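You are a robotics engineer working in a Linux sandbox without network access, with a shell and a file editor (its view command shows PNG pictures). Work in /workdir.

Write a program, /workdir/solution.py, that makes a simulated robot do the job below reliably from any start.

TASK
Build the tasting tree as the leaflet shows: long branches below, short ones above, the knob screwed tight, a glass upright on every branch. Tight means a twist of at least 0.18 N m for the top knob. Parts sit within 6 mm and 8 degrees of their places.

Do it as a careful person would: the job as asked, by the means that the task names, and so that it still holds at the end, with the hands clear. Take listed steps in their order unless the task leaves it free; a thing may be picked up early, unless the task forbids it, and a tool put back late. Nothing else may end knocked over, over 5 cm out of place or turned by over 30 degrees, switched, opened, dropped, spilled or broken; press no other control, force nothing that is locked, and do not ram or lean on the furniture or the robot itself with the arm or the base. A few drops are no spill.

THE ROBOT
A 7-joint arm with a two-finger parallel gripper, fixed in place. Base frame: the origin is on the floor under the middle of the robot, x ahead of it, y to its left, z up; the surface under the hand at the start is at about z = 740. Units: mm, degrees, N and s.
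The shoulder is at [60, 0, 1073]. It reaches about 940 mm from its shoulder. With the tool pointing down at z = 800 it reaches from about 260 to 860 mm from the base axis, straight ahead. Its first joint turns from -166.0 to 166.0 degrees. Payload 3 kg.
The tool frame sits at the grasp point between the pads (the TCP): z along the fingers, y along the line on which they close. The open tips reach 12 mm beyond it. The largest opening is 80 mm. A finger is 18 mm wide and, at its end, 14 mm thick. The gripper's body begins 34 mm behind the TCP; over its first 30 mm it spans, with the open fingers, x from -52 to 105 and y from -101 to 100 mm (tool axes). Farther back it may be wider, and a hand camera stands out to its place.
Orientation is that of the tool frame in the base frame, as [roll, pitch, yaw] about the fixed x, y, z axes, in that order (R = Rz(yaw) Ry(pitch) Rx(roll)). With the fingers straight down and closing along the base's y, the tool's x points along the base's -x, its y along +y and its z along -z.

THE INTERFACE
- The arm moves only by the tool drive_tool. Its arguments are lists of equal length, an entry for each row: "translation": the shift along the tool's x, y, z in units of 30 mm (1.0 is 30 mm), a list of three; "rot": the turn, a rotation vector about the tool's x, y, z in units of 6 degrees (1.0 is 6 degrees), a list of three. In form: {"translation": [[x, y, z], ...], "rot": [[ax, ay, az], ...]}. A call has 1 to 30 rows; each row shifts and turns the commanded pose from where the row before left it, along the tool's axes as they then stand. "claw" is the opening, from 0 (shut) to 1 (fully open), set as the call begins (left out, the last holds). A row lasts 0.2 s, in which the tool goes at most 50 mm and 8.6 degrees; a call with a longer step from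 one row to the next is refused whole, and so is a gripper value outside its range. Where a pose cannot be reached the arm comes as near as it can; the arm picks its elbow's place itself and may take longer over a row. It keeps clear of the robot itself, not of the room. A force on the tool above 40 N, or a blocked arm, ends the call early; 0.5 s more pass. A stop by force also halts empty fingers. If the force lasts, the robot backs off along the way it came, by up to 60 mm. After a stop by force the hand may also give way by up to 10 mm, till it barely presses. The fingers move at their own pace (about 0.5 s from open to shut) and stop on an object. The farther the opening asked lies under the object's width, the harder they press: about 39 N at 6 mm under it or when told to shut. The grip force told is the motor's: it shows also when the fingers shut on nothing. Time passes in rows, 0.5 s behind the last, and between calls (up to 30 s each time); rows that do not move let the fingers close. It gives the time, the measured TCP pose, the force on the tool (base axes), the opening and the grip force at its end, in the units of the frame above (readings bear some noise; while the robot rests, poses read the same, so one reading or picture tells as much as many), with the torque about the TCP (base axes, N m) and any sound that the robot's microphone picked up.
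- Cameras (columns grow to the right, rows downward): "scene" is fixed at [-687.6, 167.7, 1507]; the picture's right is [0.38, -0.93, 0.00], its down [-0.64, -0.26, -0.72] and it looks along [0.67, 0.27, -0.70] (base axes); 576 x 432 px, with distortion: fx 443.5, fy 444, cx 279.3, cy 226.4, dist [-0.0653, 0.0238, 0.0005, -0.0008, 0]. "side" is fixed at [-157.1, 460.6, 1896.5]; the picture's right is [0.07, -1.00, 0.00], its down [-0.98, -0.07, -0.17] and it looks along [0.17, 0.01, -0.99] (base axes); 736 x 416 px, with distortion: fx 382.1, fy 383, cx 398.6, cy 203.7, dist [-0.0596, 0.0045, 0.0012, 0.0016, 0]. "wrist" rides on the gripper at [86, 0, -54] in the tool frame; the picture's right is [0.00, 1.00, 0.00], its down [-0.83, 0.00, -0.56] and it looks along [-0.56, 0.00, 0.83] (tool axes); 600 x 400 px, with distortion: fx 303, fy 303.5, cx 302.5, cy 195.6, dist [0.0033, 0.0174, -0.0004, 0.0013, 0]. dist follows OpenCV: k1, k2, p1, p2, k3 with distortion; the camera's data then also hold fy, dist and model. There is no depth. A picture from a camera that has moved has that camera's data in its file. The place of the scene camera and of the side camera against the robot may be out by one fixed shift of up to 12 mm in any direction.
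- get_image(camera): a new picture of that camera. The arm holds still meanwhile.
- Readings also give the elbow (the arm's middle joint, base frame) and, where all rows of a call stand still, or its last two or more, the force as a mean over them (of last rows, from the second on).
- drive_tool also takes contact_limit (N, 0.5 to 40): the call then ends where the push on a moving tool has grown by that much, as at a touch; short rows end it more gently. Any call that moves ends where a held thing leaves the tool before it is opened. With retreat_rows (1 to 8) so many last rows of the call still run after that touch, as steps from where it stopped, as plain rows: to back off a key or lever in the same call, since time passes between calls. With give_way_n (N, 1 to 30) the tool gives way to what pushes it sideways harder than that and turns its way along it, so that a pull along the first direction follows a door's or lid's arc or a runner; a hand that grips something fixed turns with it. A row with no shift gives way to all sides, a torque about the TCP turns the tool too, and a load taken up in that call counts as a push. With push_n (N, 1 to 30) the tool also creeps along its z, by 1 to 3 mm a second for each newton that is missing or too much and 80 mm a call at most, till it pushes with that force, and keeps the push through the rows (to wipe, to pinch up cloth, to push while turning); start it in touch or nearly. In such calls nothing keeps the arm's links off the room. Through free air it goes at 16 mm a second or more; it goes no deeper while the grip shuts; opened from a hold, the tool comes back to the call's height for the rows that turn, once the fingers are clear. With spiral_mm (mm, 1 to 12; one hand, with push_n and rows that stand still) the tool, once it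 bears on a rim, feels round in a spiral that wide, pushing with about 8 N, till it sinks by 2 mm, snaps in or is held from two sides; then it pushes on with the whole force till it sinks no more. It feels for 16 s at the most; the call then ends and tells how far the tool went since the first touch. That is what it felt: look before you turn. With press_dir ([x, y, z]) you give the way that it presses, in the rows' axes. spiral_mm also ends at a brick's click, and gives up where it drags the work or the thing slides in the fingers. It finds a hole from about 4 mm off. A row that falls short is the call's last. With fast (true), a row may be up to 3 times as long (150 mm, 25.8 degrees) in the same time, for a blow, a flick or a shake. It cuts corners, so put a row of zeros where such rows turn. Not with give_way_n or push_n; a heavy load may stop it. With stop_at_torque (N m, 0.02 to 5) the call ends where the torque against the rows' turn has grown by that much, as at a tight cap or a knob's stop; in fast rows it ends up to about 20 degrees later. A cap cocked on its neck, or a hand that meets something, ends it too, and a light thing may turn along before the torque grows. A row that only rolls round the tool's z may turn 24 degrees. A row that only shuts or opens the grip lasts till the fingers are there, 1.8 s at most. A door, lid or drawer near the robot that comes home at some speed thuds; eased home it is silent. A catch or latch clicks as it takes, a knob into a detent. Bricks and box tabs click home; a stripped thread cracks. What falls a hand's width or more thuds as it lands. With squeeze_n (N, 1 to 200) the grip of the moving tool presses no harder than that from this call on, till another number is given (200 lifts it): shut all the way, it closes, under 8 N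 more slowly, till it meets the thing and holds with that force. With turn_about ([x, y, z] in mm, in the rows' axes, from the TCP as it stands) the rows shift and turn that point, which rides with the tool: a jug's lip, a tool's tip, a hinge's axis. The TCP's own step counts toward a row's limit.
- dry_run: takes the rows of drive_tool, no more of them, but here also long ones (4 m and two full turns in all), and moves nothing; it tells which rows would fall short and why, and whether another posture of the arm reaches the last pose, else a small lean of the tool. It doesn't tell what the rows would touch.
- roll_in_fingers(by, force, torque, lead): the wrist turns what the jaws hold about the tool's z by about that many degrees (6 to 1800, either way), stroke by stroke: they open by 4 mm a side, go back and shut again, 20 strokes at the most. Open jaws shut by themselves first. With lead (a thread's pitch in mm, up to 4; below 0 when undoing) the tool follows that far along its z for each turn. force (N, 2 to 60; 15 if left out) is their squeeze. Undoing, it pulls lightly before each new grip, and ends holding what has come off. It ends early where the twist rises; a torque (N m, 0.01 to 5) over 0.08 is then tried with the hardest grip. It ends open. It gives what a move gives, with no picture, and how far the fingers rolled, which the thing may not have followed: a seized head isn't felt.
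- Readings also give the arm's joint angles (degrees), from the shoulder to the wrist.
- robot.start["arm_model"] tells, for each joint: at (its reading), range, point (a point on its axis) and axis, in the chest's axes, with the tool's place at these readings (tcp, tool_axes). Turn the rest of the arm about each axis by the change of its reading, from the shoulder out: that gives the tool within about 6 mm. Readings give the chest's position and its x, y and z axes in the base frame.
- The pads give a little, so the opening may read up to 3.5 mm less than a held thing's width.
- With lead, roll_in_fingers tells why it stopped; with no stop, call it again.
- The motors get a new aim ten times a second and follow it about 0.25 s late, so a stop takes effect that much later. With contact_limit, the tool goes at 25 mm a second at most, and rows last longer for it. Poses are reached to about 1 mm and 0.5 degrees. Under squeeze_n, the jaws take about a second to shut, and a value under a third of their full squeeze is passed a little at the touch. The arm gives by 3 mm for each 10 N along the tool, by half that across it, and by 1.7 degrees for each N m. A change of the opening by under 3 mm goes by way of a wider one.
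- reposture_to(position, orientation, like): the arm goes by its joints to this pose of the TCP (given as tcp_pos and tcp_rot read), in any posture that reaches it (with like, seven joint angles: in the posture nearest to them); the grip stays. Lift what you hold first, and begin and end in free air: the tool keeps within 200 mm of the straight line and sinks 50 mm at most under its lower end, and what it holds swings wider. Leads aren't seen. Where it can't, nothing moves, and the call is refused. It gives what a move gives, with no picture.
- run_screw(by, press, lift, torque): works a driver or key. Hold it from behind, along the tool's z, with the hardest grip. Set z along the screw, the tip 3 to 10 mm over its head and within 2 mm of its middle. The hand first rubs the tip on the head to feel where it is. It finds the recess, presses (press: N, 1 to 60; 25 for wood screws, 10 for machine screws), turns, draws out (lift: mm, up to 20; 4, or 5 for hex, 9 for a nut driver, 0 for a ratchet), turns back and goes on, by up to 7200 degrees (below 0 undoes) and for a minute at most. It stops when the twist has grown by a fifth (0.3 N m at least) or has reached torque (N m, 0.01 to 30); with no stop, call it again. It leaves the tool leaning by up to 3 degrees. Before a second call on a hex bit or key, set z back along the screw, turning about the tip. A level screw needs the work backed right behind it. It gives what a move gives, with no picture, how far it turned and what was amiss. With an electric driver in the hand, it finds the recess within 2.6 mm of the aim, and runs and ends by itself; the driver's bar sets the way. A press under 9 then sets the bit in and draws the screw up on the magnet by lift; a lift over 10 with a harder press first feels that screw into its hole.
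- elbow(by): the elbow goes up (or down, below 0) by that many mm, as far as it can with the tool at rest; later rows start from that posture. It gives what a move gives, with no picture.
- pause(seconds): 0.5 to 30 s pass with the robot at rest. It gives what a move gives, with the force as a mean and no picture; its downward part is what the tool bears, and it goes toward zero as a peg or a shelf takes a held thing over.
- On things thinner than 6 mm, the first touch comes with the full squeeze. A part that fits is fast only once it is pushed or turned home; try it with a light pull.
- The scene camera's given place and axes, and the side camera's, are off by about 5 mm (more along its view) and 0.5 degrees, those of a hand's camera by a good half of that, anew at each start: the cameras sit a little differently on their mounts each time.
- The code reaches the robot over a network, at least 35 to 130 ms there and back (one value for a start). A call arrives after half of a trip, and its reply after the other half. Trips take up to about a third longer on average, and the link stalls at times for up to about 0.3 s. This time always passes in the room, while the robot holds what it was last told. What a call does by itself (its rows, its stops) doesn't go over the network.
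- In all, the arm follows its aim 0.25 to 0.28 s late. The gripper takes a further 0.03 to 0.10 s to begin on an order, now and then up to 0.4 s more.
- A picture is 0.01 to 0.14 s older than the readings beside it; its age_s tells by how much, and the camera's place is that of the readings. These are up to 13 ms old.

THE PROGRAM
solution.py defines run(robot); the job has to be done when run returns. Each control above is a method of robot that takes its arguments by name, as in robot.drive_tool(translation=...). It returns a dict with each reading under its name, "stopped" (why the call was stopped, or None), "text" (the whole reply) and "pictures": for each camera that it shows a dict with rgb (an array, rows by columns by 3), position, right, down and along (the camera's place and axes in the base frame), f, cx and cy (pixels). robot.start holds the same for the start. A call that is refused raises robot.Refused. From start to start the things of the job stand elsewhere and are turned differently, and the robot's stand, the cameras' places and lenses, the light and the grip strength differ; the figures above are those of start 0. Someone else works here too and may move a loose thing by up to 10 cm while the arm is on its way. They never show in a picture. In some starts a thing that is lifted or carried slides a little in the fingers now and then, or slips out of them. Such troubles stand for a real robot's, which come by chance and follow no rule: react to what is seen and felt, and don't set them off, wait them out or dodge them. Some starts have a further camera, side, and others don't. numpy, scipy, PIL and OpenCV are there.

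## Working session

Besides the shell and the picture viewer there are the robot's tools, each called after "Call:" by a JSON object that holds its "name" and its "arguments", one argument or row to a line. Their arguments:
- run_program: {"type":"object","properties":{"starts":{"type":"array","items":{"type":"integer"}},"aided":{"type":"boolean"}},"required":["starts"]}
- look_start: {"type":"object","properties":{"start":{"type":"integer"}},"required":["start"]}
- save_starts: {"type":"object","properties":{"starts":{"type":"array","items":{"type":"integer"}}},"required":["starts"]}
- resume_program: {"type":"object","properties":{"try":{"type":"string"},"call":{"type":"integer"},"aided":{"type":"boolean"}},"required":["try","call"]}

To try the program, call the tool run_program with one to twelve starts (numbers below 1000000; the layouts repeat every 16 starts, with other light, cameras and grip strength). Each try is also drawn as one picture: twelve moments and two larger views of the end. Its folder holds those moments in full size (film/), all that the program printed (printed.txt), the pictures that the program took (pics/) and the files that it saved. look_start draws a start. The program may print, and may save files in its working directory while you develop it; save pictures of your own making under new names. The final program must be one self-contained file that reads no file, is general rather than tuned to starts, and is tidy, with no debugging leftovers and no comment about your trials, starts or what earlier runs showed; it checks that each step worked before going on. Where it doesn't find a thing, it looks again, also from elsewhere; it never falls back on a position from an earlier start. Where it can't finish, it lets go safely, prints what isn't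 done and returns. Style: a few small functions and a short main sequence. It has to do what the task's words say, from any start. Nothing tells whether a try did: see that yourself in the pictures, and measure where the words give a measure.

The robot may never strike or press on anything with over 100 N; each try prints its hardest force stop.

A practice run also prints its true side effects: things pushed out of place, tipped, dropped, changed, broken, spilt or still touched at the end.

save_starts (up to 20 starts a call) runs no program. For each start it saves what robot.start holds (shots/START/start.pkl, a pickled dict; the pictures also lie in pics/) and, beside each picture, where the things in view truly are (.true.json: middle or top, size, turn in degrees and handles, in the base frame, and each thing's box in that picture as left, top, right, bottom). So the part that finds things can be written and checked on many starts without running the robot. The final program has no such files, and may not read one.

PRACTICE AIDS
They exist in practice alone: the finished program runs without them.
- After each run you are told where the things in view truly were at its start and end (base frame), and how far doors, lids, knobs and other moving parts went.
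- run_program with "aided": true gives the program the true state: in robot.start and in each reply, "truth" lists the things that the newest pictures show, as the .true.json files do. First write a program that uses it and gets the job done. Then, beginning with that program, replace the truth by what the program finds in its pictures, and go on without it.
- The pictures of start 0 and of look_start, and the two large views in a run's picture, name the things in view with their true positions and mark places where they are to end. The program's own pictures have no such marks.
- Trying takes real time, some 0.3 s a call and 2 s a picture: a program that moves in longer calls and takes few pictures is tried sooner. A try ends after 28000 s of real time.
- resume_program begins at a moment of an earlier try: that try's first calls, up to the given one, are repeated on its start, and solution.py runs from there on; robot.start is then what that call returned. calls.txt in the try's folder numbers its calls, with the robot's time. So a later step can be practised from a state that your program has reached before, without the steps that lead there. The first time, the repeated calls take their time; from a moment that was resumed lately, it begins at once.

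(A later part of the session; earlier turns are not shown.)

```bash
cd /workdir; cat src/b_vision2.py src/c_arm.py
```

```text
# ---------------------------------------------------------------- finding parts

def rays_to_level(view, mask, z):
    """Where the pixels of a mask's largest patch lie on a level plane."""
    count, labels, stats, _ = cv2.connectedComponentsWithStats(cv2.erode(mask, np.ones((3, 3))).astype(np.uint8))
    if count < 2:
        return np.empty((0, 2))
    pixels = np.argwhere((labels == 1 + stats[1:, 4].argmax())[::3, ::3])[:, ::-1] * 3.0
    lens = view.lens
    matrix = np.array([[lens["f"], 0, lens["cx"]], [0, lens["fy"], lens["cy"]], [0, 0, 1.0]])
    flat = cv2.undistortPoints(pixels[:, None].copy(), matrix, np.array(lens["dist"], float))[:, 0]
    rays, eye = np.c_[flat, np.ones(len(flat))] @ view.camera[:3, :3].T, view.camera[:3, 3]
    rays = rays[rays[:, 2] < -0.2]
    return (eye + rays * (z - eye[2]) / rays[:, 2:])[:, :2]


def table_top(views, step):
    """A grid over as much of the table within reach as the views have shown."""
    green = np.vstack([rays_to_level(view, view.colours["green"], TABLE_Z) for view in views])
    grid = np.mgrid[-1000:1000:step, -1000:1000:step].reshape(2, -1).T
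    grid = grid[np.hypot(*grid.T) < 1000] + SHOULDER
    grid = grid[Delaunay(green[ConvexHull(green).vertices]).find_simplex(grid) >= 0]
    return np.c_[grid, np.full(len(grid), TABLE_Z)]


def tint(views, points, colour, others=()):
    """The share of the views that show a colour at each point, and the number that see the point."""
    seen = np.array([view.sees(points, others) for view in views])
    shown = np.array([sample(view.colours[colour], view.project(points)) for view in views])
    return (seen * shown).sum(0) / (seen.sum(0) + 0.01), seen.sum(0)


def find_leaflet(views):
    """The pose in which the card covers most white and has least white beside it."""
    card = SHAPES["leaflet"].solids[0]
    inside = [(x, y, 0) for x in np.linspace(-0.93, 0.6, 6) for y in np.linspace(-0.95, 0.95, 8)]
    beside = [point for t in np.linspace(-1, 1, 8) for point in ((-1.1, t, 0), (t, -1.07, 0), (t, 1.07, 0))]
    points = apply(card.frame, card.half * np.array(inside + beside))
    signs = np.r_[np.ones(len(inside)), -np.ones(len(beside))]
    grid = table_top(views, 25.0)
    white, seen = tint(views, grid + [0, 0, 60], "white")
    middle = np.median(grid[np.argsort(-white * np.minimum(seen, 3))[:80]], axis=0)
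    pose = shift(*middle, rz=bearing(middle[:2] - SHOULDER))
    for step, ticks in ((40.0, range(-4, 5)), (16.0, range(-3, 4)), (6.0, range(-2, 3))):
        poses = [pose @ shift(step * i, step * j, rz=step * k / 5) for i, j, k in itertools.product(ticks, repeat=3)]
        white, seen = tint(views, np.vstack([apply(pose, points) for pose in poses]), "white")
        pose = poses[(((white - 0.4) * np.sqrt(seen)).reshape(len(poses), -1) @ signs).argmax()]
    leaflet = Part("leaflet", pose)
    fit(leaflet, views, reaches=(10, 8, 6, 4, 3))
    return leaflet


SEEN = 0.42
RINGS = {"foot": (14.2, 74.8, "grey"), "hub": (24, 29.6, "brass"), "branch": (12.3, 24.7, "brass"),
         "glass": (68.2, 26.1, "grey"), "sleeve": (70, 11.9, "grey"), "knob": (30, 13.8, "red")}


def ring_places(family, views, grid, others, most):
    """The places on the table over which the family's top rim shows best, in its colour."""
    z, radius, colour = RINGS[family]
    if family == "foot":
        grid = grid[tint(views, grid + [0, 0, z], "green", others)[0] < 0.3]
    else:
        grid = grid[tint(views, grid + [0, 0, z], colour, others)[0] > 0.45]
    a = np.linspace(0, 2 * np.pi, 20, endpoint=False)
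    ring, total, count = np.c_[radius * np.cos(a), radius * np.sin(a), z + 0 * a], np.zeros(len(grid)), 0.5
    for view in views:
        seen = view.sees(grid + [0, 0, z], others)
        if seen.any():
            pixels = view.project(grid[seen, None] + ring)
            along = np.roll(pixels, 1, 1) - np.roll(pixels, -1, 1)
            along /= np.linalg.norm(along, axis=2, keepdims=True) + 1e-9
            total[seen] -= (sample(view.grain, pixels) * doubled(along)).sum(2).mean(1)
        count = count + seen
    score, places = total / count, []
    while len(places) < most and len(grid) and score.max() > 0.15:
        places.append(grid[score.argmax()])
        score[np.linalg.norm(grid - places[-1], axis=1) < 22] = 0
    return places


def guesses_at(family, place, views, others):
    """The parts of a family that may stand at a place, fitted to the pictures."""
    guesses = [Part(family, shift(*place))] if family != "branch" else []
    if family == "branch":
        angles = np.arange(0, 360, 3.0)
        bar = np.array([(-r, side, 29) for side in (0, -11, 11) for r in range(30, 58, 4)])
        points = np.vstack([apply(shift(*place, rz=angle), bar) for angle in angles])
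        brass = tint(views, points, "brass", others)[0].reshape(len(angles), 3, -1).mean(2) @ [1, -0.2, -0.2]
        yaw = angles[(brass + np.roll(brass, 1) + np.roll(brass, -1)).argmax()]
        guesses = [Part(kind, shift(*place, rz=yaw) @ shift(-dish)) for kind, dish in DISH_AT.items()]
    for guess in guesses:
        if guess.kind in DISH_AT:
            scan(guess, views, others, mesh(1.5, 1.5), yaws(range(-16, 17, 2), DISH_AT[guess.kind]))
        elif family == "hub":
            scan(guess, views, others, mesh(1.5, 1.5), yaws(range(0, 90, 6)))
        fit(guess, views, others, reaches=(2, 1.5, 1.5) if guess.kind in DISH_AT else (4, 3, 2, 1.5))
    return guesses


def merits_of(guesses, views, others):
    """Scores some guesses, and tells how much of the pictures' edges each explains."""
    merits = []
    for guess in guesses:
        guess.score, count = support(guess, views, others)
        merits.append(max((guess.score - 0.3) * count, 1))
    return np.array(merits)


def best_seen(guesses, views, others):
    return guesses[merits_of(guesses, views, others).argmax()]


def is_other_length(part, views, others):
    """Whether the pictures show a branch to be of the other kind."""
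    twins = [Part(kind, part.pose @ shift(DISH_AT[part.kind] - dish)) for kind, dish in DISH_AT.items()]
    merits = dict(zip(DISH_AT, merits_of(twins, views, others)))
    print("  kinds", part.kind, merits.values())  #dev
    return merits[part.kind] < 0.9 * max(merits.values())


def overlap(a, b):
    """Whether two parts would pierce each other, or be largely the same thing."""
    gaps = b.shape.gap(apply(inverse(b.pose), a.cloud))
    return gaps.min() < -1 or np.percentile(gaps, 25) < 1


def find_foot(known, views, grid, others):
    """The foot with what is known to be on it, wherever it stands, or None."""
    guesses = [Part("foot", shift(*place, rz=bearing(known.pose[:3, 0])), known.shape)
               for place in ring_places("foot", views, grid, others, 3)]
    for guess in guesses:
        scan(guess, views, others, mesh(1.5, 1.5), yaws(range(-45, 45, 3)))
        fit(guess, views, others)
        guess.score = support(guess, views, others)[0]
    return max((guess for guess in guesses if guess.score > SEEN), key=lambda guess: guess.score, default=None)


def find_parts(wanted, views, grid, others):
    """Up to the wanted numbers of parts that stand on the grid besides the others, the surest first."""
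    found, parts = [], []
    for family in sorted({kind.split()[-1] for kind in wanted}):
        for place in ring_places(family, views, grid, others, 14 if family in ("branch", "glass") else 3):
            guesses = guesses_at(family, place, views, others)
            merits = merits_of(guesses, views, others)
            found += zip(merits / merits.mean(), guesses)
    for _, part in sorted(found, key=lambda pair: -pair[0] - pair[1].score / 5):
        if (part.score > SEEN and sum(other.kind == part.kind for other in parts) < wanted[part.kind]
                and not any(overlap(part, other) for other in parts + others)):
            parts.append(part)
    return parts


def strange_spots(views, points, others):
    """The middles of the largest clumps of points that show as neither bare table nor a known part."""
    points = points[tint(views, points, "green")[0] < 0.3]
    green, count, spots = np.zeros(len(points)), 0, []
    for view in views:
        eye = view.camera[:3, 3]
        free = view.sees(eye + (points - eye) * (TABLE_Z - eye[2]) / (points[:, 2:] - eye[2]), others)
        green, count = green + free * sample(view.colours["green"], view.project(points)), count + free
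    points = points[(count > 2) & (green < 0.15 * count)]
    while len(spots) < 3 and len(points) > 8:
        densest = points[KDTree(points).query_ball_point(points, 20, return_length=True).argmax()]
        spots.append(points[np.linalg.norm(points - densest, axis=1) < 45].mean(0))
        points = points[np.linalg.norm(points - densest, axis=1) > 70]
    return spots


def attitudes(kind):
    """The ways in which a fallen part may be turned: the knob any way, round ones may lie, flat ones lean."""
    tilts = [shift(rz=heading) @ shift(ry=tilt) @ shift(rz=-heading)
             for tilt in np.arange(0, 181 if kind == "knob" else 100 if kind in ROUND else 40, 11.25)
             for heading in np.linspace(0, 360, 1 + int(32 * np.sin(np.radians(tilt))), endpoint=False)]
    return [tilt @ yaw for tilt in tilts for yaw in yaws(range(0, 360, 12) if kind in DISH_AT else [0])]


def knob_guess(spot, turns, views, others):
    """The knob near a spot, in the pose in which its head covers most red and its stem most brass."""
    stem, head = SHAPES["knob"].solids
    shifts, poses = mesh(16, 4, np.eye(3)), [shift(*spot) @ turn for turn in turns]
    scores = np.zeros((len(poses), len(shifts)))
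    for score, pose in zip(scores, poses):
        for solid, cover, colour in ((stem, head, "brass"), (head, stem, "red")):
            points, screens = apply(pose, solid.cloud()[::3]), others + [Part("knob", pose, Shape([cover]))]
            shown = np.hstack([sample(view.colours[colour], view.project(
                points[view.sees(points, screens)] + shifts[:, None])) for view in views])
            score += shown.sum(1) / (shown.shape[1] + 2)
    turn, place = np.unravel_index(scores.argmax(), scores.shape)
    return Part("knob", shift(*shifts[place]) @ poses[turn])


def rough_guesses(kind, spot, views, others):
    turns = [turn @ shift(*-SHAPES[kind].cloud.mean(0)) for turn in attitudes(kind)]
    if kind == "knob":
        return [knob_guess(spot, turns, views, others)]
    guesses = [Part(kind, shift(*spot)) for _ in range(7)]
    for first, guess in enumerate(guesses):
        scan(guess, views, [], mesh(20, 4, np.eye(3)), turns[first::7], blur=2.5)
    return guesses


def find_fallen(kind, spot, views, others):
    """The pose near a spot, however tilted, in which close pictures show a part best."""
    guesses = rough_guesses(kind, spot, views, others)
    for guess in guesses:
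        fit(guess, views, others, (10,) * 6, reaches=(10, 8, 6, 4, 3))
        if kind == "hub":
            scan(guess, views, others, mesh(0, 1), yaws(range(0, 90, 3)))
        fit(guess, views, others, (3,) * 6)
    part = best_seen(guesses, views, others)
    if kind in ROUND:
        part.pose = shift(*part.at, rz=bearing(part.pose[:3, 2])) @ shift(ry=tilt_of(part.pose))
    part.fallen = True
    return part
# ---------------------------------------------------------------- the arm

GENTLE_SQUEEZE, FULL_SQUEEZE = 20, 200


def rows_between(poses):
    steps = [inverse(a) @ b for a, b in zip(poses, poses[1:])]
    return {"translation": [(step[:3, 3] / 30).tolist() for step in steps],
            "rot": [(turn_of(step) / 6).tolist() for step in steps]}


def in_rows(poses):
    """The poses after the first, with more between them wherever a step is too long for a row."""
    rows = []
    for a, b in zip(poses, poses[1:]):
        step = np.r_[(inverse(a) @ b)[:3, 3], turn_of(inverse(a) @ b)]
        count = 1 + int(max(np.linalg.norm(step[:3]) / 49, np.linalg.norm(step[3:]) / 8.5))
        rows += [a @ shift(*step * k / count) for k in range(1, count + 1)]
    return rows


def heading_of(hand):
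    return bearing(hand[:3, 1]) - 90


def azimuth(pose):
    return bearing(pose[:2, 3] - SHOULDER)


def radius_of(pose):
    return np.linalg.norm(pose[:2, 3] - SHOULDER)


def wrist_turn(hand):
    """The hand's heading against the direction from the shoulder, in the range that the wrist has there."""
    return wrap(heading_of(hand) - azimuth(hand), np.interp(azimuth(hand), (88, 110), (-134, -120)))


def glide(start, end, step, wrist=0.0, ease=True):
    """Poses on an arc round the shoulder, the wrist turning by about `wrist`."""
    swing = wrap(azimuth(end) - azimuth(start))
    spin = swing + wrist + wrap(heading_of(end) - heading_of(start) - swing - wrist)
    tip = turn_of(inverse(start) @ shift(rz=-spin) @ end)
    radii, heights = np.array([radius_of(start), radius_of(end)]), np.array([start[2, 3], end[2, 3]])
    length = np.linalg.norm([np.radians(swing) * radii.max(), np.ptp(radii), np.ptp(heights)])
    pace = np.ones(int(np.ceil(max(length / step, np.hypot(spin, np.linalg.norm(tip)) / 7.5, 1))))
    if ease and len(pace) > 1:
        pace = np.r_[0.3, 0.7, pace[1:], 0.7, 0.3]
    poses = []
    for t in np.cumsum(pace) / pace.sum():
        pose = shift(rz=spin * t) @ start @ shift(0, 0, 0, *tip * t)
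        pose[:3, 3] = apply(shift(*SHOULDER, rz=azimuth(start) + swing * t),
                            [radii @ [1 - t, t], 0, heights @ [1 - t, t]])
        poses.append(pose)
    return poses


class Arm:
    """Moves the hand to poses, keeping an estimate of the pose that the motors aim at."""

    def __init__(self, robot):
        self.robot = robot
        self.reply = robot.start
        self.aim = self.pose

    @property
    def pose(self):
        pose = shift(*self.reply["tcp_pos"])
        pose[:3, :3] = Rotation.from_euler("xyz", self.reply["tcp_rot"], degrees=True).as_matrix()
        return pose

    @property
    def opening(self):
        return self.reply["gripper_width"]

    @property
    def force(self):
        return np.array(self.reply.get("mean force", self.reply["wrist_force"]), float)

    @property
    def wrist(self):
        """The wrist's turn as it stands, which may lie a little outside its usual range."""
        return wrap(wrist_turn(self.aim), -self.reply["joint angles"][6] - 180)

    def note(self, reply, trust=1.0):
        """Takes in a reply; `trust` is how far the aim's estimate follows the measured pose."""
        self.reply = reply
        error = inverse(self.aim) @ self.pose
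        if reply["stopped"] or np.linalg.norm(error[:3, 3]) > 8:
            trust = 1.0
        self.aim = self.aim @ shift(*trust * error[:3, 3], *trust * turn_of(error))

    def follow(self, poses, trust=0.6, **options):
        """Runs through the poses; tells whether the hand got to the last without a stop."""
        while poses:
            poses = in_rows([self.aim] + poses)
            count = -(-len(poses) // ((len(poses) + 29) // 30))
            part, poses = poses[:count], poses[count:]
            reply = self.robot.drive_tool(**rows_between([self.aim] + part), **options)
            self.aim = part[-1]
            self.note(reply, trust)
            if reply["stopped"] or distance(self.pose, part[-1]) > 12:
                return False
        return True

    def move(self, goal, step=40.0, still=0, **options):
        return self.follow(glide(self.aim, goal, step, ease=step > 10) + [goal] * still, **options)

    def rest(self, rows=3, trust=0.0, **options):
        return self.follow([self.aim] * rows, trust, **options)

    def shut(self, squeeze=FULL_SQUEEZE, trust=0.0):
        """Closes the fingers gently, and only then presses hard."""
        for force in sorted({GENTLE_SQUEEZE, squeeze}):
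            self.rest(4, trust, claw=0.0, squeeze_n=force)

    def straighten(self, goal):
        """Goes by the joints to a pose in free air, in the posture that has the elbow on top."""
        angles = Rotation.from_matrix(goal[:3, :3]).as_euler("xyz", degrees=True).tolist()
        joints = [float(azimuth(goal)), 0, 0, 120, 0, 60, -float(wrist_turn(goal))]
        try:
            self.note(self.robot.reposture_to(position=goal[:3, 3].tolist(), orientation=angles, like=joints))
        except self.robot.Refused as reason:
            print("The arm keeps its posture: %s." % reason)

    def can_pass(self, goals):
        """Whether the arm reaches these poses one after the other."""
        poses, turn = [self.aim], self.wrist
        for goal in goals:
            way = glide(poses[-1], goal, 40.0, wrist_turn(goal) - turn, ease=False)
            poses, turn = poses + way[::-1][::6][::-1], wrist_turn(goal)
        return "would fall short" not in self.robot.dry_run(**rows_between(poses))
```

```bash
cd /workdir; cat src/d_plan.py src/e_cell.py
```

```text
# ---------------------------------------------------------------- room for the hand

PALM = [Box((-24, 24), (-102, 102), (-34, -60)), Box((-32, 32), (-104, 104), (-60, -125)),
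        Box((-53, -24), (-17, 17), (-36, -80)), Box((74, 106), (-15, 15), (-45, -84)),
        Box((24, 80), (-7, 7), (-62, -100)), Box((-45, 45), (-45, 45), (-100, -270)),
        Box((-30, 30), (-92, 92), (-105, -165))]
FOREARM = Box((-55, 390), (-85, 85), (-52, 52))
UPPER_ARM_LENGTH, FOREARM_LENGTH = 326.6, 392.8
HOVER, LEAST_GAP = 60.0, 2.0
LOW_TOP, HIGH_TOP = TABLE_Z + 150, TABLE_Z + 295


def forearm_of(hand):
    """The forearm's frame, from the wrist towards the elbow, and the reach that the arm has to spare."""
    shoulder, back = np.r_[SHOULDER, SHOULDER_Z], apply(hand, [0, 0, -210])
    inward = shoulder - back - hand[:3, 2] * ((shoulder - back) @ hand[:3, 2])
    wrist = back + 88 * inward / np.linalg.norm(inward)
    span = np.linalg.norm(shoulder - wrist)
    bend = np.arccos(min((span ** 2 + FOREARM_LENGTH ** 2 - UPPER_ARM_LENGTH ** 2) / (2 * span * FOREARM_LENGTH), 1))
    rise = np.degrees(bend + np.arcsin((shoulder - wrist)[2] / span))
    frame = shift(*wrist, rz=bearing(shoulder - wrist)) @ shift(ry=-rise)
    return frame, UPPER_ARM_LENGTH + FOREARM_LENGTH - span


def past_mast(forearm):
    """By how much the arm has swung too far for its elbow to keep off the robot's camera mast."""
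    elbow = apply(forearm, [FOREARM_LENGTH, 0, 0])
    return max(azimuth(forearm) - np.interp(elbow[2], (1340, 1390), (140, 111)), 0)


def within_reach(hand):
    """The pose, drawn in if the arm would be stretched, and swung back from the mast."""
    while forearm_of(hand)[1] < 8:
        hand = shift(*(SHOULDER - hand[:2, 3]) / 200) @ hand
    return shift(*SHOULDER, rz=-past_mast(forearm_of(hand)[0])) @ shift(*-SHOULDER) @ hand


class Room:
    """The free space that some parts leave for the wide open hand, or for the hand as it grips a kind of part."""

    def __init__(self, parts, kind=None):
        pads = fingers(HANDLING[kind].opening, HANDLING[kind].width) if kind else fingers(80)
        self.cloud = np.vstack([part.cloud for part in parts])
        self.boxes = np.array([(box.frame[:3, 3], box.half) for box in PALM + pads])
        self.corners, self.tips = (np.vstack([box.corners for box in some]) for some in (PALM, pads))

    def gap(self, hand):
        x, y, z = local = hand[:3, :3].T @ (self.cloud - hand[:3, 3]).T
        near = local[:, (np.abs(x - 25) < 100) & (np.abs(y) < 125) & (z < 30), None]
        outside = np.maximum(np.abs(near - self.boxes[:, 0].T[:, None]) - self.boxes[:, 1].T[:, None], 0)
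        high = self.cloud[self.cloud[:, 2] > hand[2, 3] + 40]
        return min(np.sqrt((outside ** 2).sum(0).min(initial=400)), apply(hand, self.corners)[:, 2].min() - TABLE_Z,
                   FOREARM.gap(apply(inverse(forearm_of(hand)[0]), high)).min(initial=99) - 5)

    def gap_round(self, kind, pose):
        local = apply(inverse(pose), self.cloud)
        return SHAPES[kind].gap(local[np.abs(local).max(1) < 140]).min(initial=30)

    def gap_over(self, kind, pose):
        """The least gap round a part that is lifted straight up from a pose."""
        return min(self.gap_round(kind, raised(pose, height)) for height in range(10, 200, 12))

    def cost(self, hand, top=LOW_TOP):
        """How awkward a pose is, with the way back from it and the way up to a height; infinite if it cannot be."""
        hover, gap = backed(hand, HOVER), 30
        if apply(hand, self.tips)[:, 2].min() < TABLE_Z or abs(hand[2, 1]) > 0.6:
            return np.inf
        forearms = [forearm_of(pose) for pose in (hand, hover, at_height(hand, top))]
        spare, crook = np.min([(spare, -frame[:3, 2] @ hand[:3, 2]) for frame, spare in forearms], axis=0)
        mast = max(past_mast(forearm_of(at_height(pose, max(pose[2, 3], LOW_TOP)))[0]) for pose in (hand, hover))
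        if spare < 0 or crook < -0.2 or mast > 4:
            return np.inf
        for pose in [hand, backed(hand, 25), hover] + [raised(hand, by) for by in (25, 70, 125)] + [raised(hover, 55)]:
            gap = min(gap, self.gap(pose))
            if gap < LEAST_GAP:
                return np.inf
        turn = abs(wrist_turn(hand) - 50)
        return (0.25 * max(14 - gap, 0) ** 2 + turn / 40 + max(turn - 145, 0) / 3 + max(30 - spare, 0) / 3
                + 25 * max(0.35 - crook, 0) + 20 * abs(hand[2, 1]) + mast + past_mast(forearms[-1][0]) / 4)


# ---------------------------------------------------------------- the leaflet's steps

class Handling(NamedTuple):
    grips: list      # hand poses in the part's frame, the best first
    turns: range     # the turns about its upright that leave the part the same
    width: float     # between the pads
    opening: float   # of the fingers on their way to and from the part
    entry: float     # how high over its seat the part first meets the tree
    creep: float     # mm a row, from there down
    stop: float = 0  # how high over its seat the hand's way down ends
    pace: float = 38  # mm a row, while it is carried


def grips(point, headings, leans=(0, 10, -12, 20, -24, 30, -36, 40, -48, 50, -60)):
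    return [hand_at(point, heading, lean) for lean in leans for heading in headings]


def bar_grips(*spots):
    return [grip for x, z in spots for grip in grips((x, 0, z), (180, 0))]


ANY_TURN = range(0, 360, 15)
HANDLING = {
    "foot": Handling(grips((0, 0, 150), [45]), range(0, 360, 90), 7.3, 30, 0, 1.5),
    "long branch": Handling(bar_grips((45, 24), (52, 29), (30, 29)), range(1), 8, 20, 19, 1.1),
    "short branch": Handling(bar_grips((22, 26), (25, 29), (8, 29)), range(1), 8, 20, 19, 1.1),
    "sleeve": Handling(grips((0, 0, 64), [0]), ANY_TURN, 23, 46, 105, 3.0, 15, 25),
    "hub": Handling(grips((0, 0, 16), range(0, 90, 15)), range(0, 360, 90), 59, 80, 35, 1.5),
    "knob": Handling(grips((0, 0, 24), [0]), ANY_TURN, 27, 50, 11, 1.5, 6.5, 25),
    "glass": Handling(grips((0, 0, 60), [0]), ANY_TURN, 51, 70, 10, 1.5),
}
LYING_GRIPS = {kind: grips(point, [0], (-66, -74))
               for kind, point in (("sleeve", (6, 0, 50)), ("knob", (4.5, 0, 25)), ("glass", (2, 0, 50)))}
UPSIDE_DOWN_GRIPS = grips((4.5, 0, 20), [0], (-125, -135))
KNOB_ON_ITS_SIDE = shift(z=13.8, ry=90) @ shift(z=-20)


class Place:
    """Where a part belongs, in the foot's frame; `pose` is where it was seen once it is there."""

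    def __init__(self, kind, offset, on=None):
        self.kind, self.offset, self.on, self.pose = kind, offset, on, None

    @property
    def seat(self):
        if self.on is None:
            return self.offset
        return (self.on.seat if self.on.pose is None else self.on.pose) @ self.offset


def leaflet_steps():
    """The places to be filled, step by step."""
    def branches(kind, level, on=None):
        return [Place(kind, shift(rz=90 * k) @ shift(SOCKET_RADIUS, 0, level - PEG), on) for k in range(4)]

    def glasses(branches):
        return [Place("glass", shift(DISH_AT[on.kind], 0, DISH_FLOOR), on) for on in branches]

    hub = Place("hub", shift(z=UPPER_HUB_TOP - 24, rz=45))
    long, short = branches("long branch", LOWER_HUB_TOP), branches("short branch", 24, hub)
    return [long, [Place("sleeve", shift(z=LOWER_HUB_TOP))], [hub], [Place("knob", shift(z=UPPER_HUB_TOP))],
            short, glasses(long), glasses(short)]


def tree_shape(members):
    """The foot with parts on it, given as kinds with poses."""
    return Shape([Placed(SHAPES[kind], pose) for kind, pose in [("foot", np.eye(4))] + members])
# ---------------------------------------------------------------- the work place

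SWEEPS = ((495, 0, -17), (600, 60, -25), (420, 170, -34))
SEATED = (1, 1, 1, 0.3, 1, 1)
KNOB_TRAVEL = 5.5


def legs(corners):
    return [pose for a, b in zip(corners, corners[1:]) for pose in glide(a, b, 30.0)]


class Cell:
    """The arm, and what is known of the things round it."""

    def __init__(self, robot):
        self.robot, self.arm = robot, Arm(robot)
        self.drift, self.mount, self.calibrated = np.eye(4), np.eye(4), False
        self.steps, self.tight = leaflet_steps(), False
        self.leaflet, self.tree, self.loose, self.table, self.doubted = None, None, [], None, None
        self.held, self.grip, self.origin, self.unreached = None, None, None, []

    def places(self, filled):
        return [place for step in self.steps for place in step if (place.pose is not None) == filled]

    def due(self):
        """The empty places of the first step that is not done."""
        return next(filter(None, ([place for place in step if place.pose is None] for step in self.steps)), [])

    def missing(self):
        return (collections.Counter(place.kind for place in self.places(False))
                - collections.Counter(part.kind for part in self.loose))

    def besides(self, *parts):
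        return [part for part in [self.leaflet, self.tree, self.held] + self.loose if part and part not in parts]

    def fill(self, place, pose):
        place.pose = pose
        self.tree.shape = tree_shape([(place.kind, place.pose) for place in self.places(True)])

    # ------------------------------------------------------------ moving about

    def top(self):
        return self.tree.cloud[:, 2].max() if self.tree else TABLE_Z + 250

    def level(self):
        """The height of the hand at which it, and what it holds, pass over the tree."""
        return self.top() + 25 + (self.grip[2, 3] if self.held else 15)

    def clears(self, hands, parts):
        """Whether the hand at these poses, and what it holds, keep well off the parts."""
        if self.leaflet is None:
            return True
        room = Room([part for part in parts if part])
        return all(room.gap(hand) > 10 and (
            not self.held or room.gap_round(self.held.kind, hand @ inverse(self.grip)) > 10) for hand in hands)

    def climb(self, hand, level):
        """Poses from the hand's up to a level: straight up, or partly aside where the reach ends."""
        if level < hand[2, 3] + 2:
            return [hand]
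        top = at_height(hand, level)
        aside = [raised(hand, max(LOW_TOP - hand[2, 3], 2)), within_reach(top)]
        if distance(aside[1], top) > 10 and level > LOW_TOP + 20 and self.clears(legs(aside), [self.tree]):
            return [hand] + aside
        return [hand, top]

    def way_to(self, goal, turn):
        """Up, across where the leaflet lets the hand pass, and down; the wrist ends at the turn given."""
        step = HANDLING[self.held.kind].pace if self.held else 45.0
        for level in self.level() + np.arange(0, 200, 20):
            up, down = (self.climb(pose, level) for pose in (self.arm.aim, goal))
            *across, end = glide(up[-1], down[-1], step, turn - self.arm.wrist)
            across = [within_reach(hand) for hand in across] + [end]
            if self.clears(across, [self.leaflet]):
                break
        return legs(up) + across + legs(down[::-1])

    def go(self, goal, turn, **options):
        self.arm.follow(self.way_to(goal, turn), **options)
        if self.arm.reply["stopped"]:
            raise Trouble("a move was stopped: %s" % self.arm.reply["stopped"])
        return distance(self.arm.pose, goal) < 8 and np.linalg.norm(turn_of(inverse(goal) @ self.arm.pose)) < 3

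    def unwind(self, turn=45.0):
        """Brings the arm back to its plain posture, high over the table, if it has wandered from that."""
        if abs(self.arm.reply["joint angles"][2]) > 35:
            angle = min(azimuth(self.arm.aim), 100)
            rest = hand_at(apply(shift(*SHOULDER, rz=angle), [520, 0, TABLE_Z + 350]), angle + turn)
            if not self.go(rest, turn):
                self.arm.follow(legs(self.climb(self.arm.aim, rest[2, 3])))
            before = np.round(self.arm.reply["joint angles"]), self.arm.reply["clock"]  #dev
            self.arm.straighten(rest)
            print("  unwind", *before, np.round(self.arm.reply["joint angles"]), self.arm.reply["clock"])  #dev

    def travel(self, goal, **options):
        """Goes to a pose over the top of things, in another posture if need be; tells whether the hand got there."""
        usual = wrist_turn(goal)
        if self.go(goal, usual, **options):
            return True
        for turn in [usual] + [other for other in (usual - 360, usual + 360) if -150 < other < 240]:
            print("  fell short", round(usual), round(turn), self.arm.reply["joint angles"])  #dev
            self.unwind(np.clip(turn, -90, 180))
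            if self.go(goal, turn, **options):
                return True
        self.unreached.append(goal)
        return False

    def can_pass(self, goals):
        """Whether the arm reaches some poses, none of which lies over or under one that it has failed to reach."""
        return not any(distance(at_height(missed, goal[2, 3]), goal) < 15
                       and np.linalg.norm(turn_of(inverse(missed) @ goal)) < 6
                       for missed in self.unreached for goal in goals) and self.arm.can_pass(goals)

    # ------------------------------------------------------------ looking

    def look(self):
        view = View(self.robot.get_image(camera="wrist")["pictures"]["wrist"], self.arm.pose, self.arm.opening)
        view.camera = self.drift @ view.stated @ self.mount
        if self.held:
            self.held.pose = view.hand @ inverse(self.grip)
        return view

    def look_from(self, hand, **options):
        """A picture from a pose, or from as near it as the reach, the tree and the leaflet allow."""
        for _ in range(20):
            if self.clears([within_reach(hand)], [self.leaflet, self.tree]):
                break
            hand = hand @ shift(*-15 * CAMERA_LOOKS)
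        self.travel(within_reach(hand), **options)
        return self.look()

    def look_round(self, point):
        """Close pictures of a point from four sides."""
        outward = bearing(point[:2] - SHOULDER)
        return [self.look_from(looking_at(point, outward + heading, lean, 250), claw=1.0)
                for heading, lean in ((170, 0), (90, -25), (0, 0), (-80, -25))]

    def overview(self, radius, turn, lean):
        """Pictures from high above, along the table as far as it is seen to go."""
        fixed = [View(picture) for name, picture in self.robot.start["pictures"].items() if name != "wrist"]
        angles, views = list(np.arange(-40.0, 111, 25)), []
        while True:
            top = table_top(fixed + views, 25.0)[:, :2] - SHOULDER
            spans = bearing(top[np.hypot(*top.T) < 750].T)
            over = [angle for angle in angles if spans.min() + 5 < angle < spans.max() - 5]
            if not over:
                return views
            now = azimuth(self.arm.pose)
            angle = min(over if views else (over[0], over[-1]), key=lambda angle: abs(angle - now))
            angles.remove(angle)
            point = apply(shift(*SHOULDER, rz=angle), [radius, 0, TABLE_Z + 445])
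            views.append(self.look_from(hand_at(point, angle + turn, lean), claw=1.0))

    # ------------------------------------------------------------ taking stock

    def refit(self, part, views, span=6.0, play=ON_TABLE):
        """Takes a part's pose from pictures, if they show it near where it was."""
        trial, others = part.copy(), self.besides(part)
        angles = [0] if part.kind in ROUND else range(-12, 13, 3) if part.kind in DISH_AT and span > 4 else [0, -4, 4]
        scan(trial, views, others, mesh(span, 1.0), yaws(angles, DISH_AT.get(part.kind, 0) * (span > 4)))
        if not part.fallen:
            fit(trial, views, others, play)
        trace("refit", part, trial, views, others)  #dev
        if support(trial, views, others)[0] < SEEN:
            return False
        part.pose = trial.pose
        return True

    def check(self, place, views):
        """Records, and tells, whether the pictures show a part sitting in a place."""
        self.fill(place, None)
        seat = raised(self.tree.pose @ place.seat, 0.6 * KNOB_TRAVEL * (place.kind == "knob" and not self.tight))
        part = Part(place.kind, seat)
        if self.refit(part, views, 3.0, SEATED) and distance(part.pose, seat) < 4.5 and tilt_of(part.pose) < 5:
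            self.fill(place, inverse(self.tree.pose) @ part.pose if place.kind in DISH_AT else place.seat)
        return place.pose is not None

    def calibrate(self, views):
        """Finds how the camera sits on the hand, from pictures of the bare foot from four sides."""
        equations = np.vstack([np.hstack([np.eye(3), -view.hand[:3, :3]]) for view in views] + [np.eye(6)[2:3]])
        offsets = np.concatenate([view.hand[:3, 3] - view.stated[:3, 3] for view in views] + [[0]])
        drift, foot = shift(*np.linalg.lstsq(equations, offsets, rcond=None)[0][:3]), self.tree.copy()
        for view in views:
            view.camera = drift @ view.stated
        scan(foot, views, [], mesh(9, 1.5), yaws([0]))
        fit(foot, views, play=(5, 5, 3, 0, 0, 5), reaches=(8, 6, 4, 3, 2, 1.5, 1.5), mount_play=(3, 3, 5, .5, .5, .5))
        trace("calibrate", self.tree, foot, views, [])  #dev
        if min(support(foot, [view])[0] for view in views) < 0.55:
            raise Trouble("the foot did not stay in its place")
        self.drift, self.mount = drift, inverse(drift @ views[0].stated) @ views[0].camera
        self.tree.pose, self.calibrated = foot.pose, True

    def inspect(self):
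        """Takes the tree's pose from close pictures, and checks its glasses and the places that are due."""
        views = self.look_round(np.r_[self.tree.at[:2], self.top() - 105])
        if not self.calibrated:
            self.calibrate(views)
        elif not self.refit(self.tree, views):
            raise Trouble("the tree did not stay in its place")
        for place in itertools.chain(*self.steps):
            if place in self.due() or place.kind == "glass" and place.pose is not None:
                self.check(place, views)
        return views

    def find_tree(self, views, grid):
        """Tells whether the pictures show the foot, in its old place or anywhere else."""
        if self.places(True) and self.refit(self.tree, views):
            return True
        found = find_foot(self.tree or Part("foot", np.eye(4)), views, grid, [self.leaflet])
        if found and self.calibrated:
            found.pose[2, 3] = self.tree.at[2]
        self.tree = found or self.tree
        return found is not None

    def search_fallen(self, views):
        """Looks closely at what stands out from the table and the tree, for parts that are missing."""
        near = self.tree.at + mesh(150, 6.0)
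        points = np.vstack([table_top(views, 6.0) + [0, 0, z] for z in (10, 22)]
                           + [near + [0, 0, z] for z in range(34, 200, 12)])
        for spot in strange_spots(views, points, self.besides()):
            if self.missing():
                close = self.look_round(spot)
                others = [other for other in self.besides() if other is self.leaflet
                          or np.linalg.norm(other.at - spot) < 280]
                kinds = set(self.missing()) | (set(DISH_AT) if set(DISH_AT) & set(self.missing()) else set())
                part = best_seen([find_fallen(kind, spot, close, others) for kind in sorted(kinds)], close, others)
                trace("fallen", Part(part.kind, shift(*spot)), part, close, others)  #dev
                if part.score > SEEN:
                    self.loose.append(part)

    def survey(self):
        """Finds the leaflet, the tree and the loose parts, from other sides too if some are missing."""
        seen, close, self.loose = [], [], []
        for sweep in SWEEPS:
            views = self.overview(*sweep)
            seen += views
            self.leaflet, self.table, grid = find_leaflet(seen), table_top(seen, 20.0), table_top(seen, 3.0)
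            if not close and self.find_tree(views, grid):
                close = self.inspect()
                for view in seen:
                    view.camera = self.drift @ view.stated @ self.mount
            if close:
                grid[:, 2] = self.table[:, 2] = self.tree.at[2]
                self.loose += [part for part in find_parts(self.missing(), views, grid, self.besides())
                               if not (self.doubted and distance(part.pose, self.doubted.pose) < 20)]
                if self.missing() and sweep != SWEEPS[0]:
                    self.search_fallen(seen + close)
                if not self.missing():
                    return
        if not close:
            raise Trouble("the foot was not found")
```

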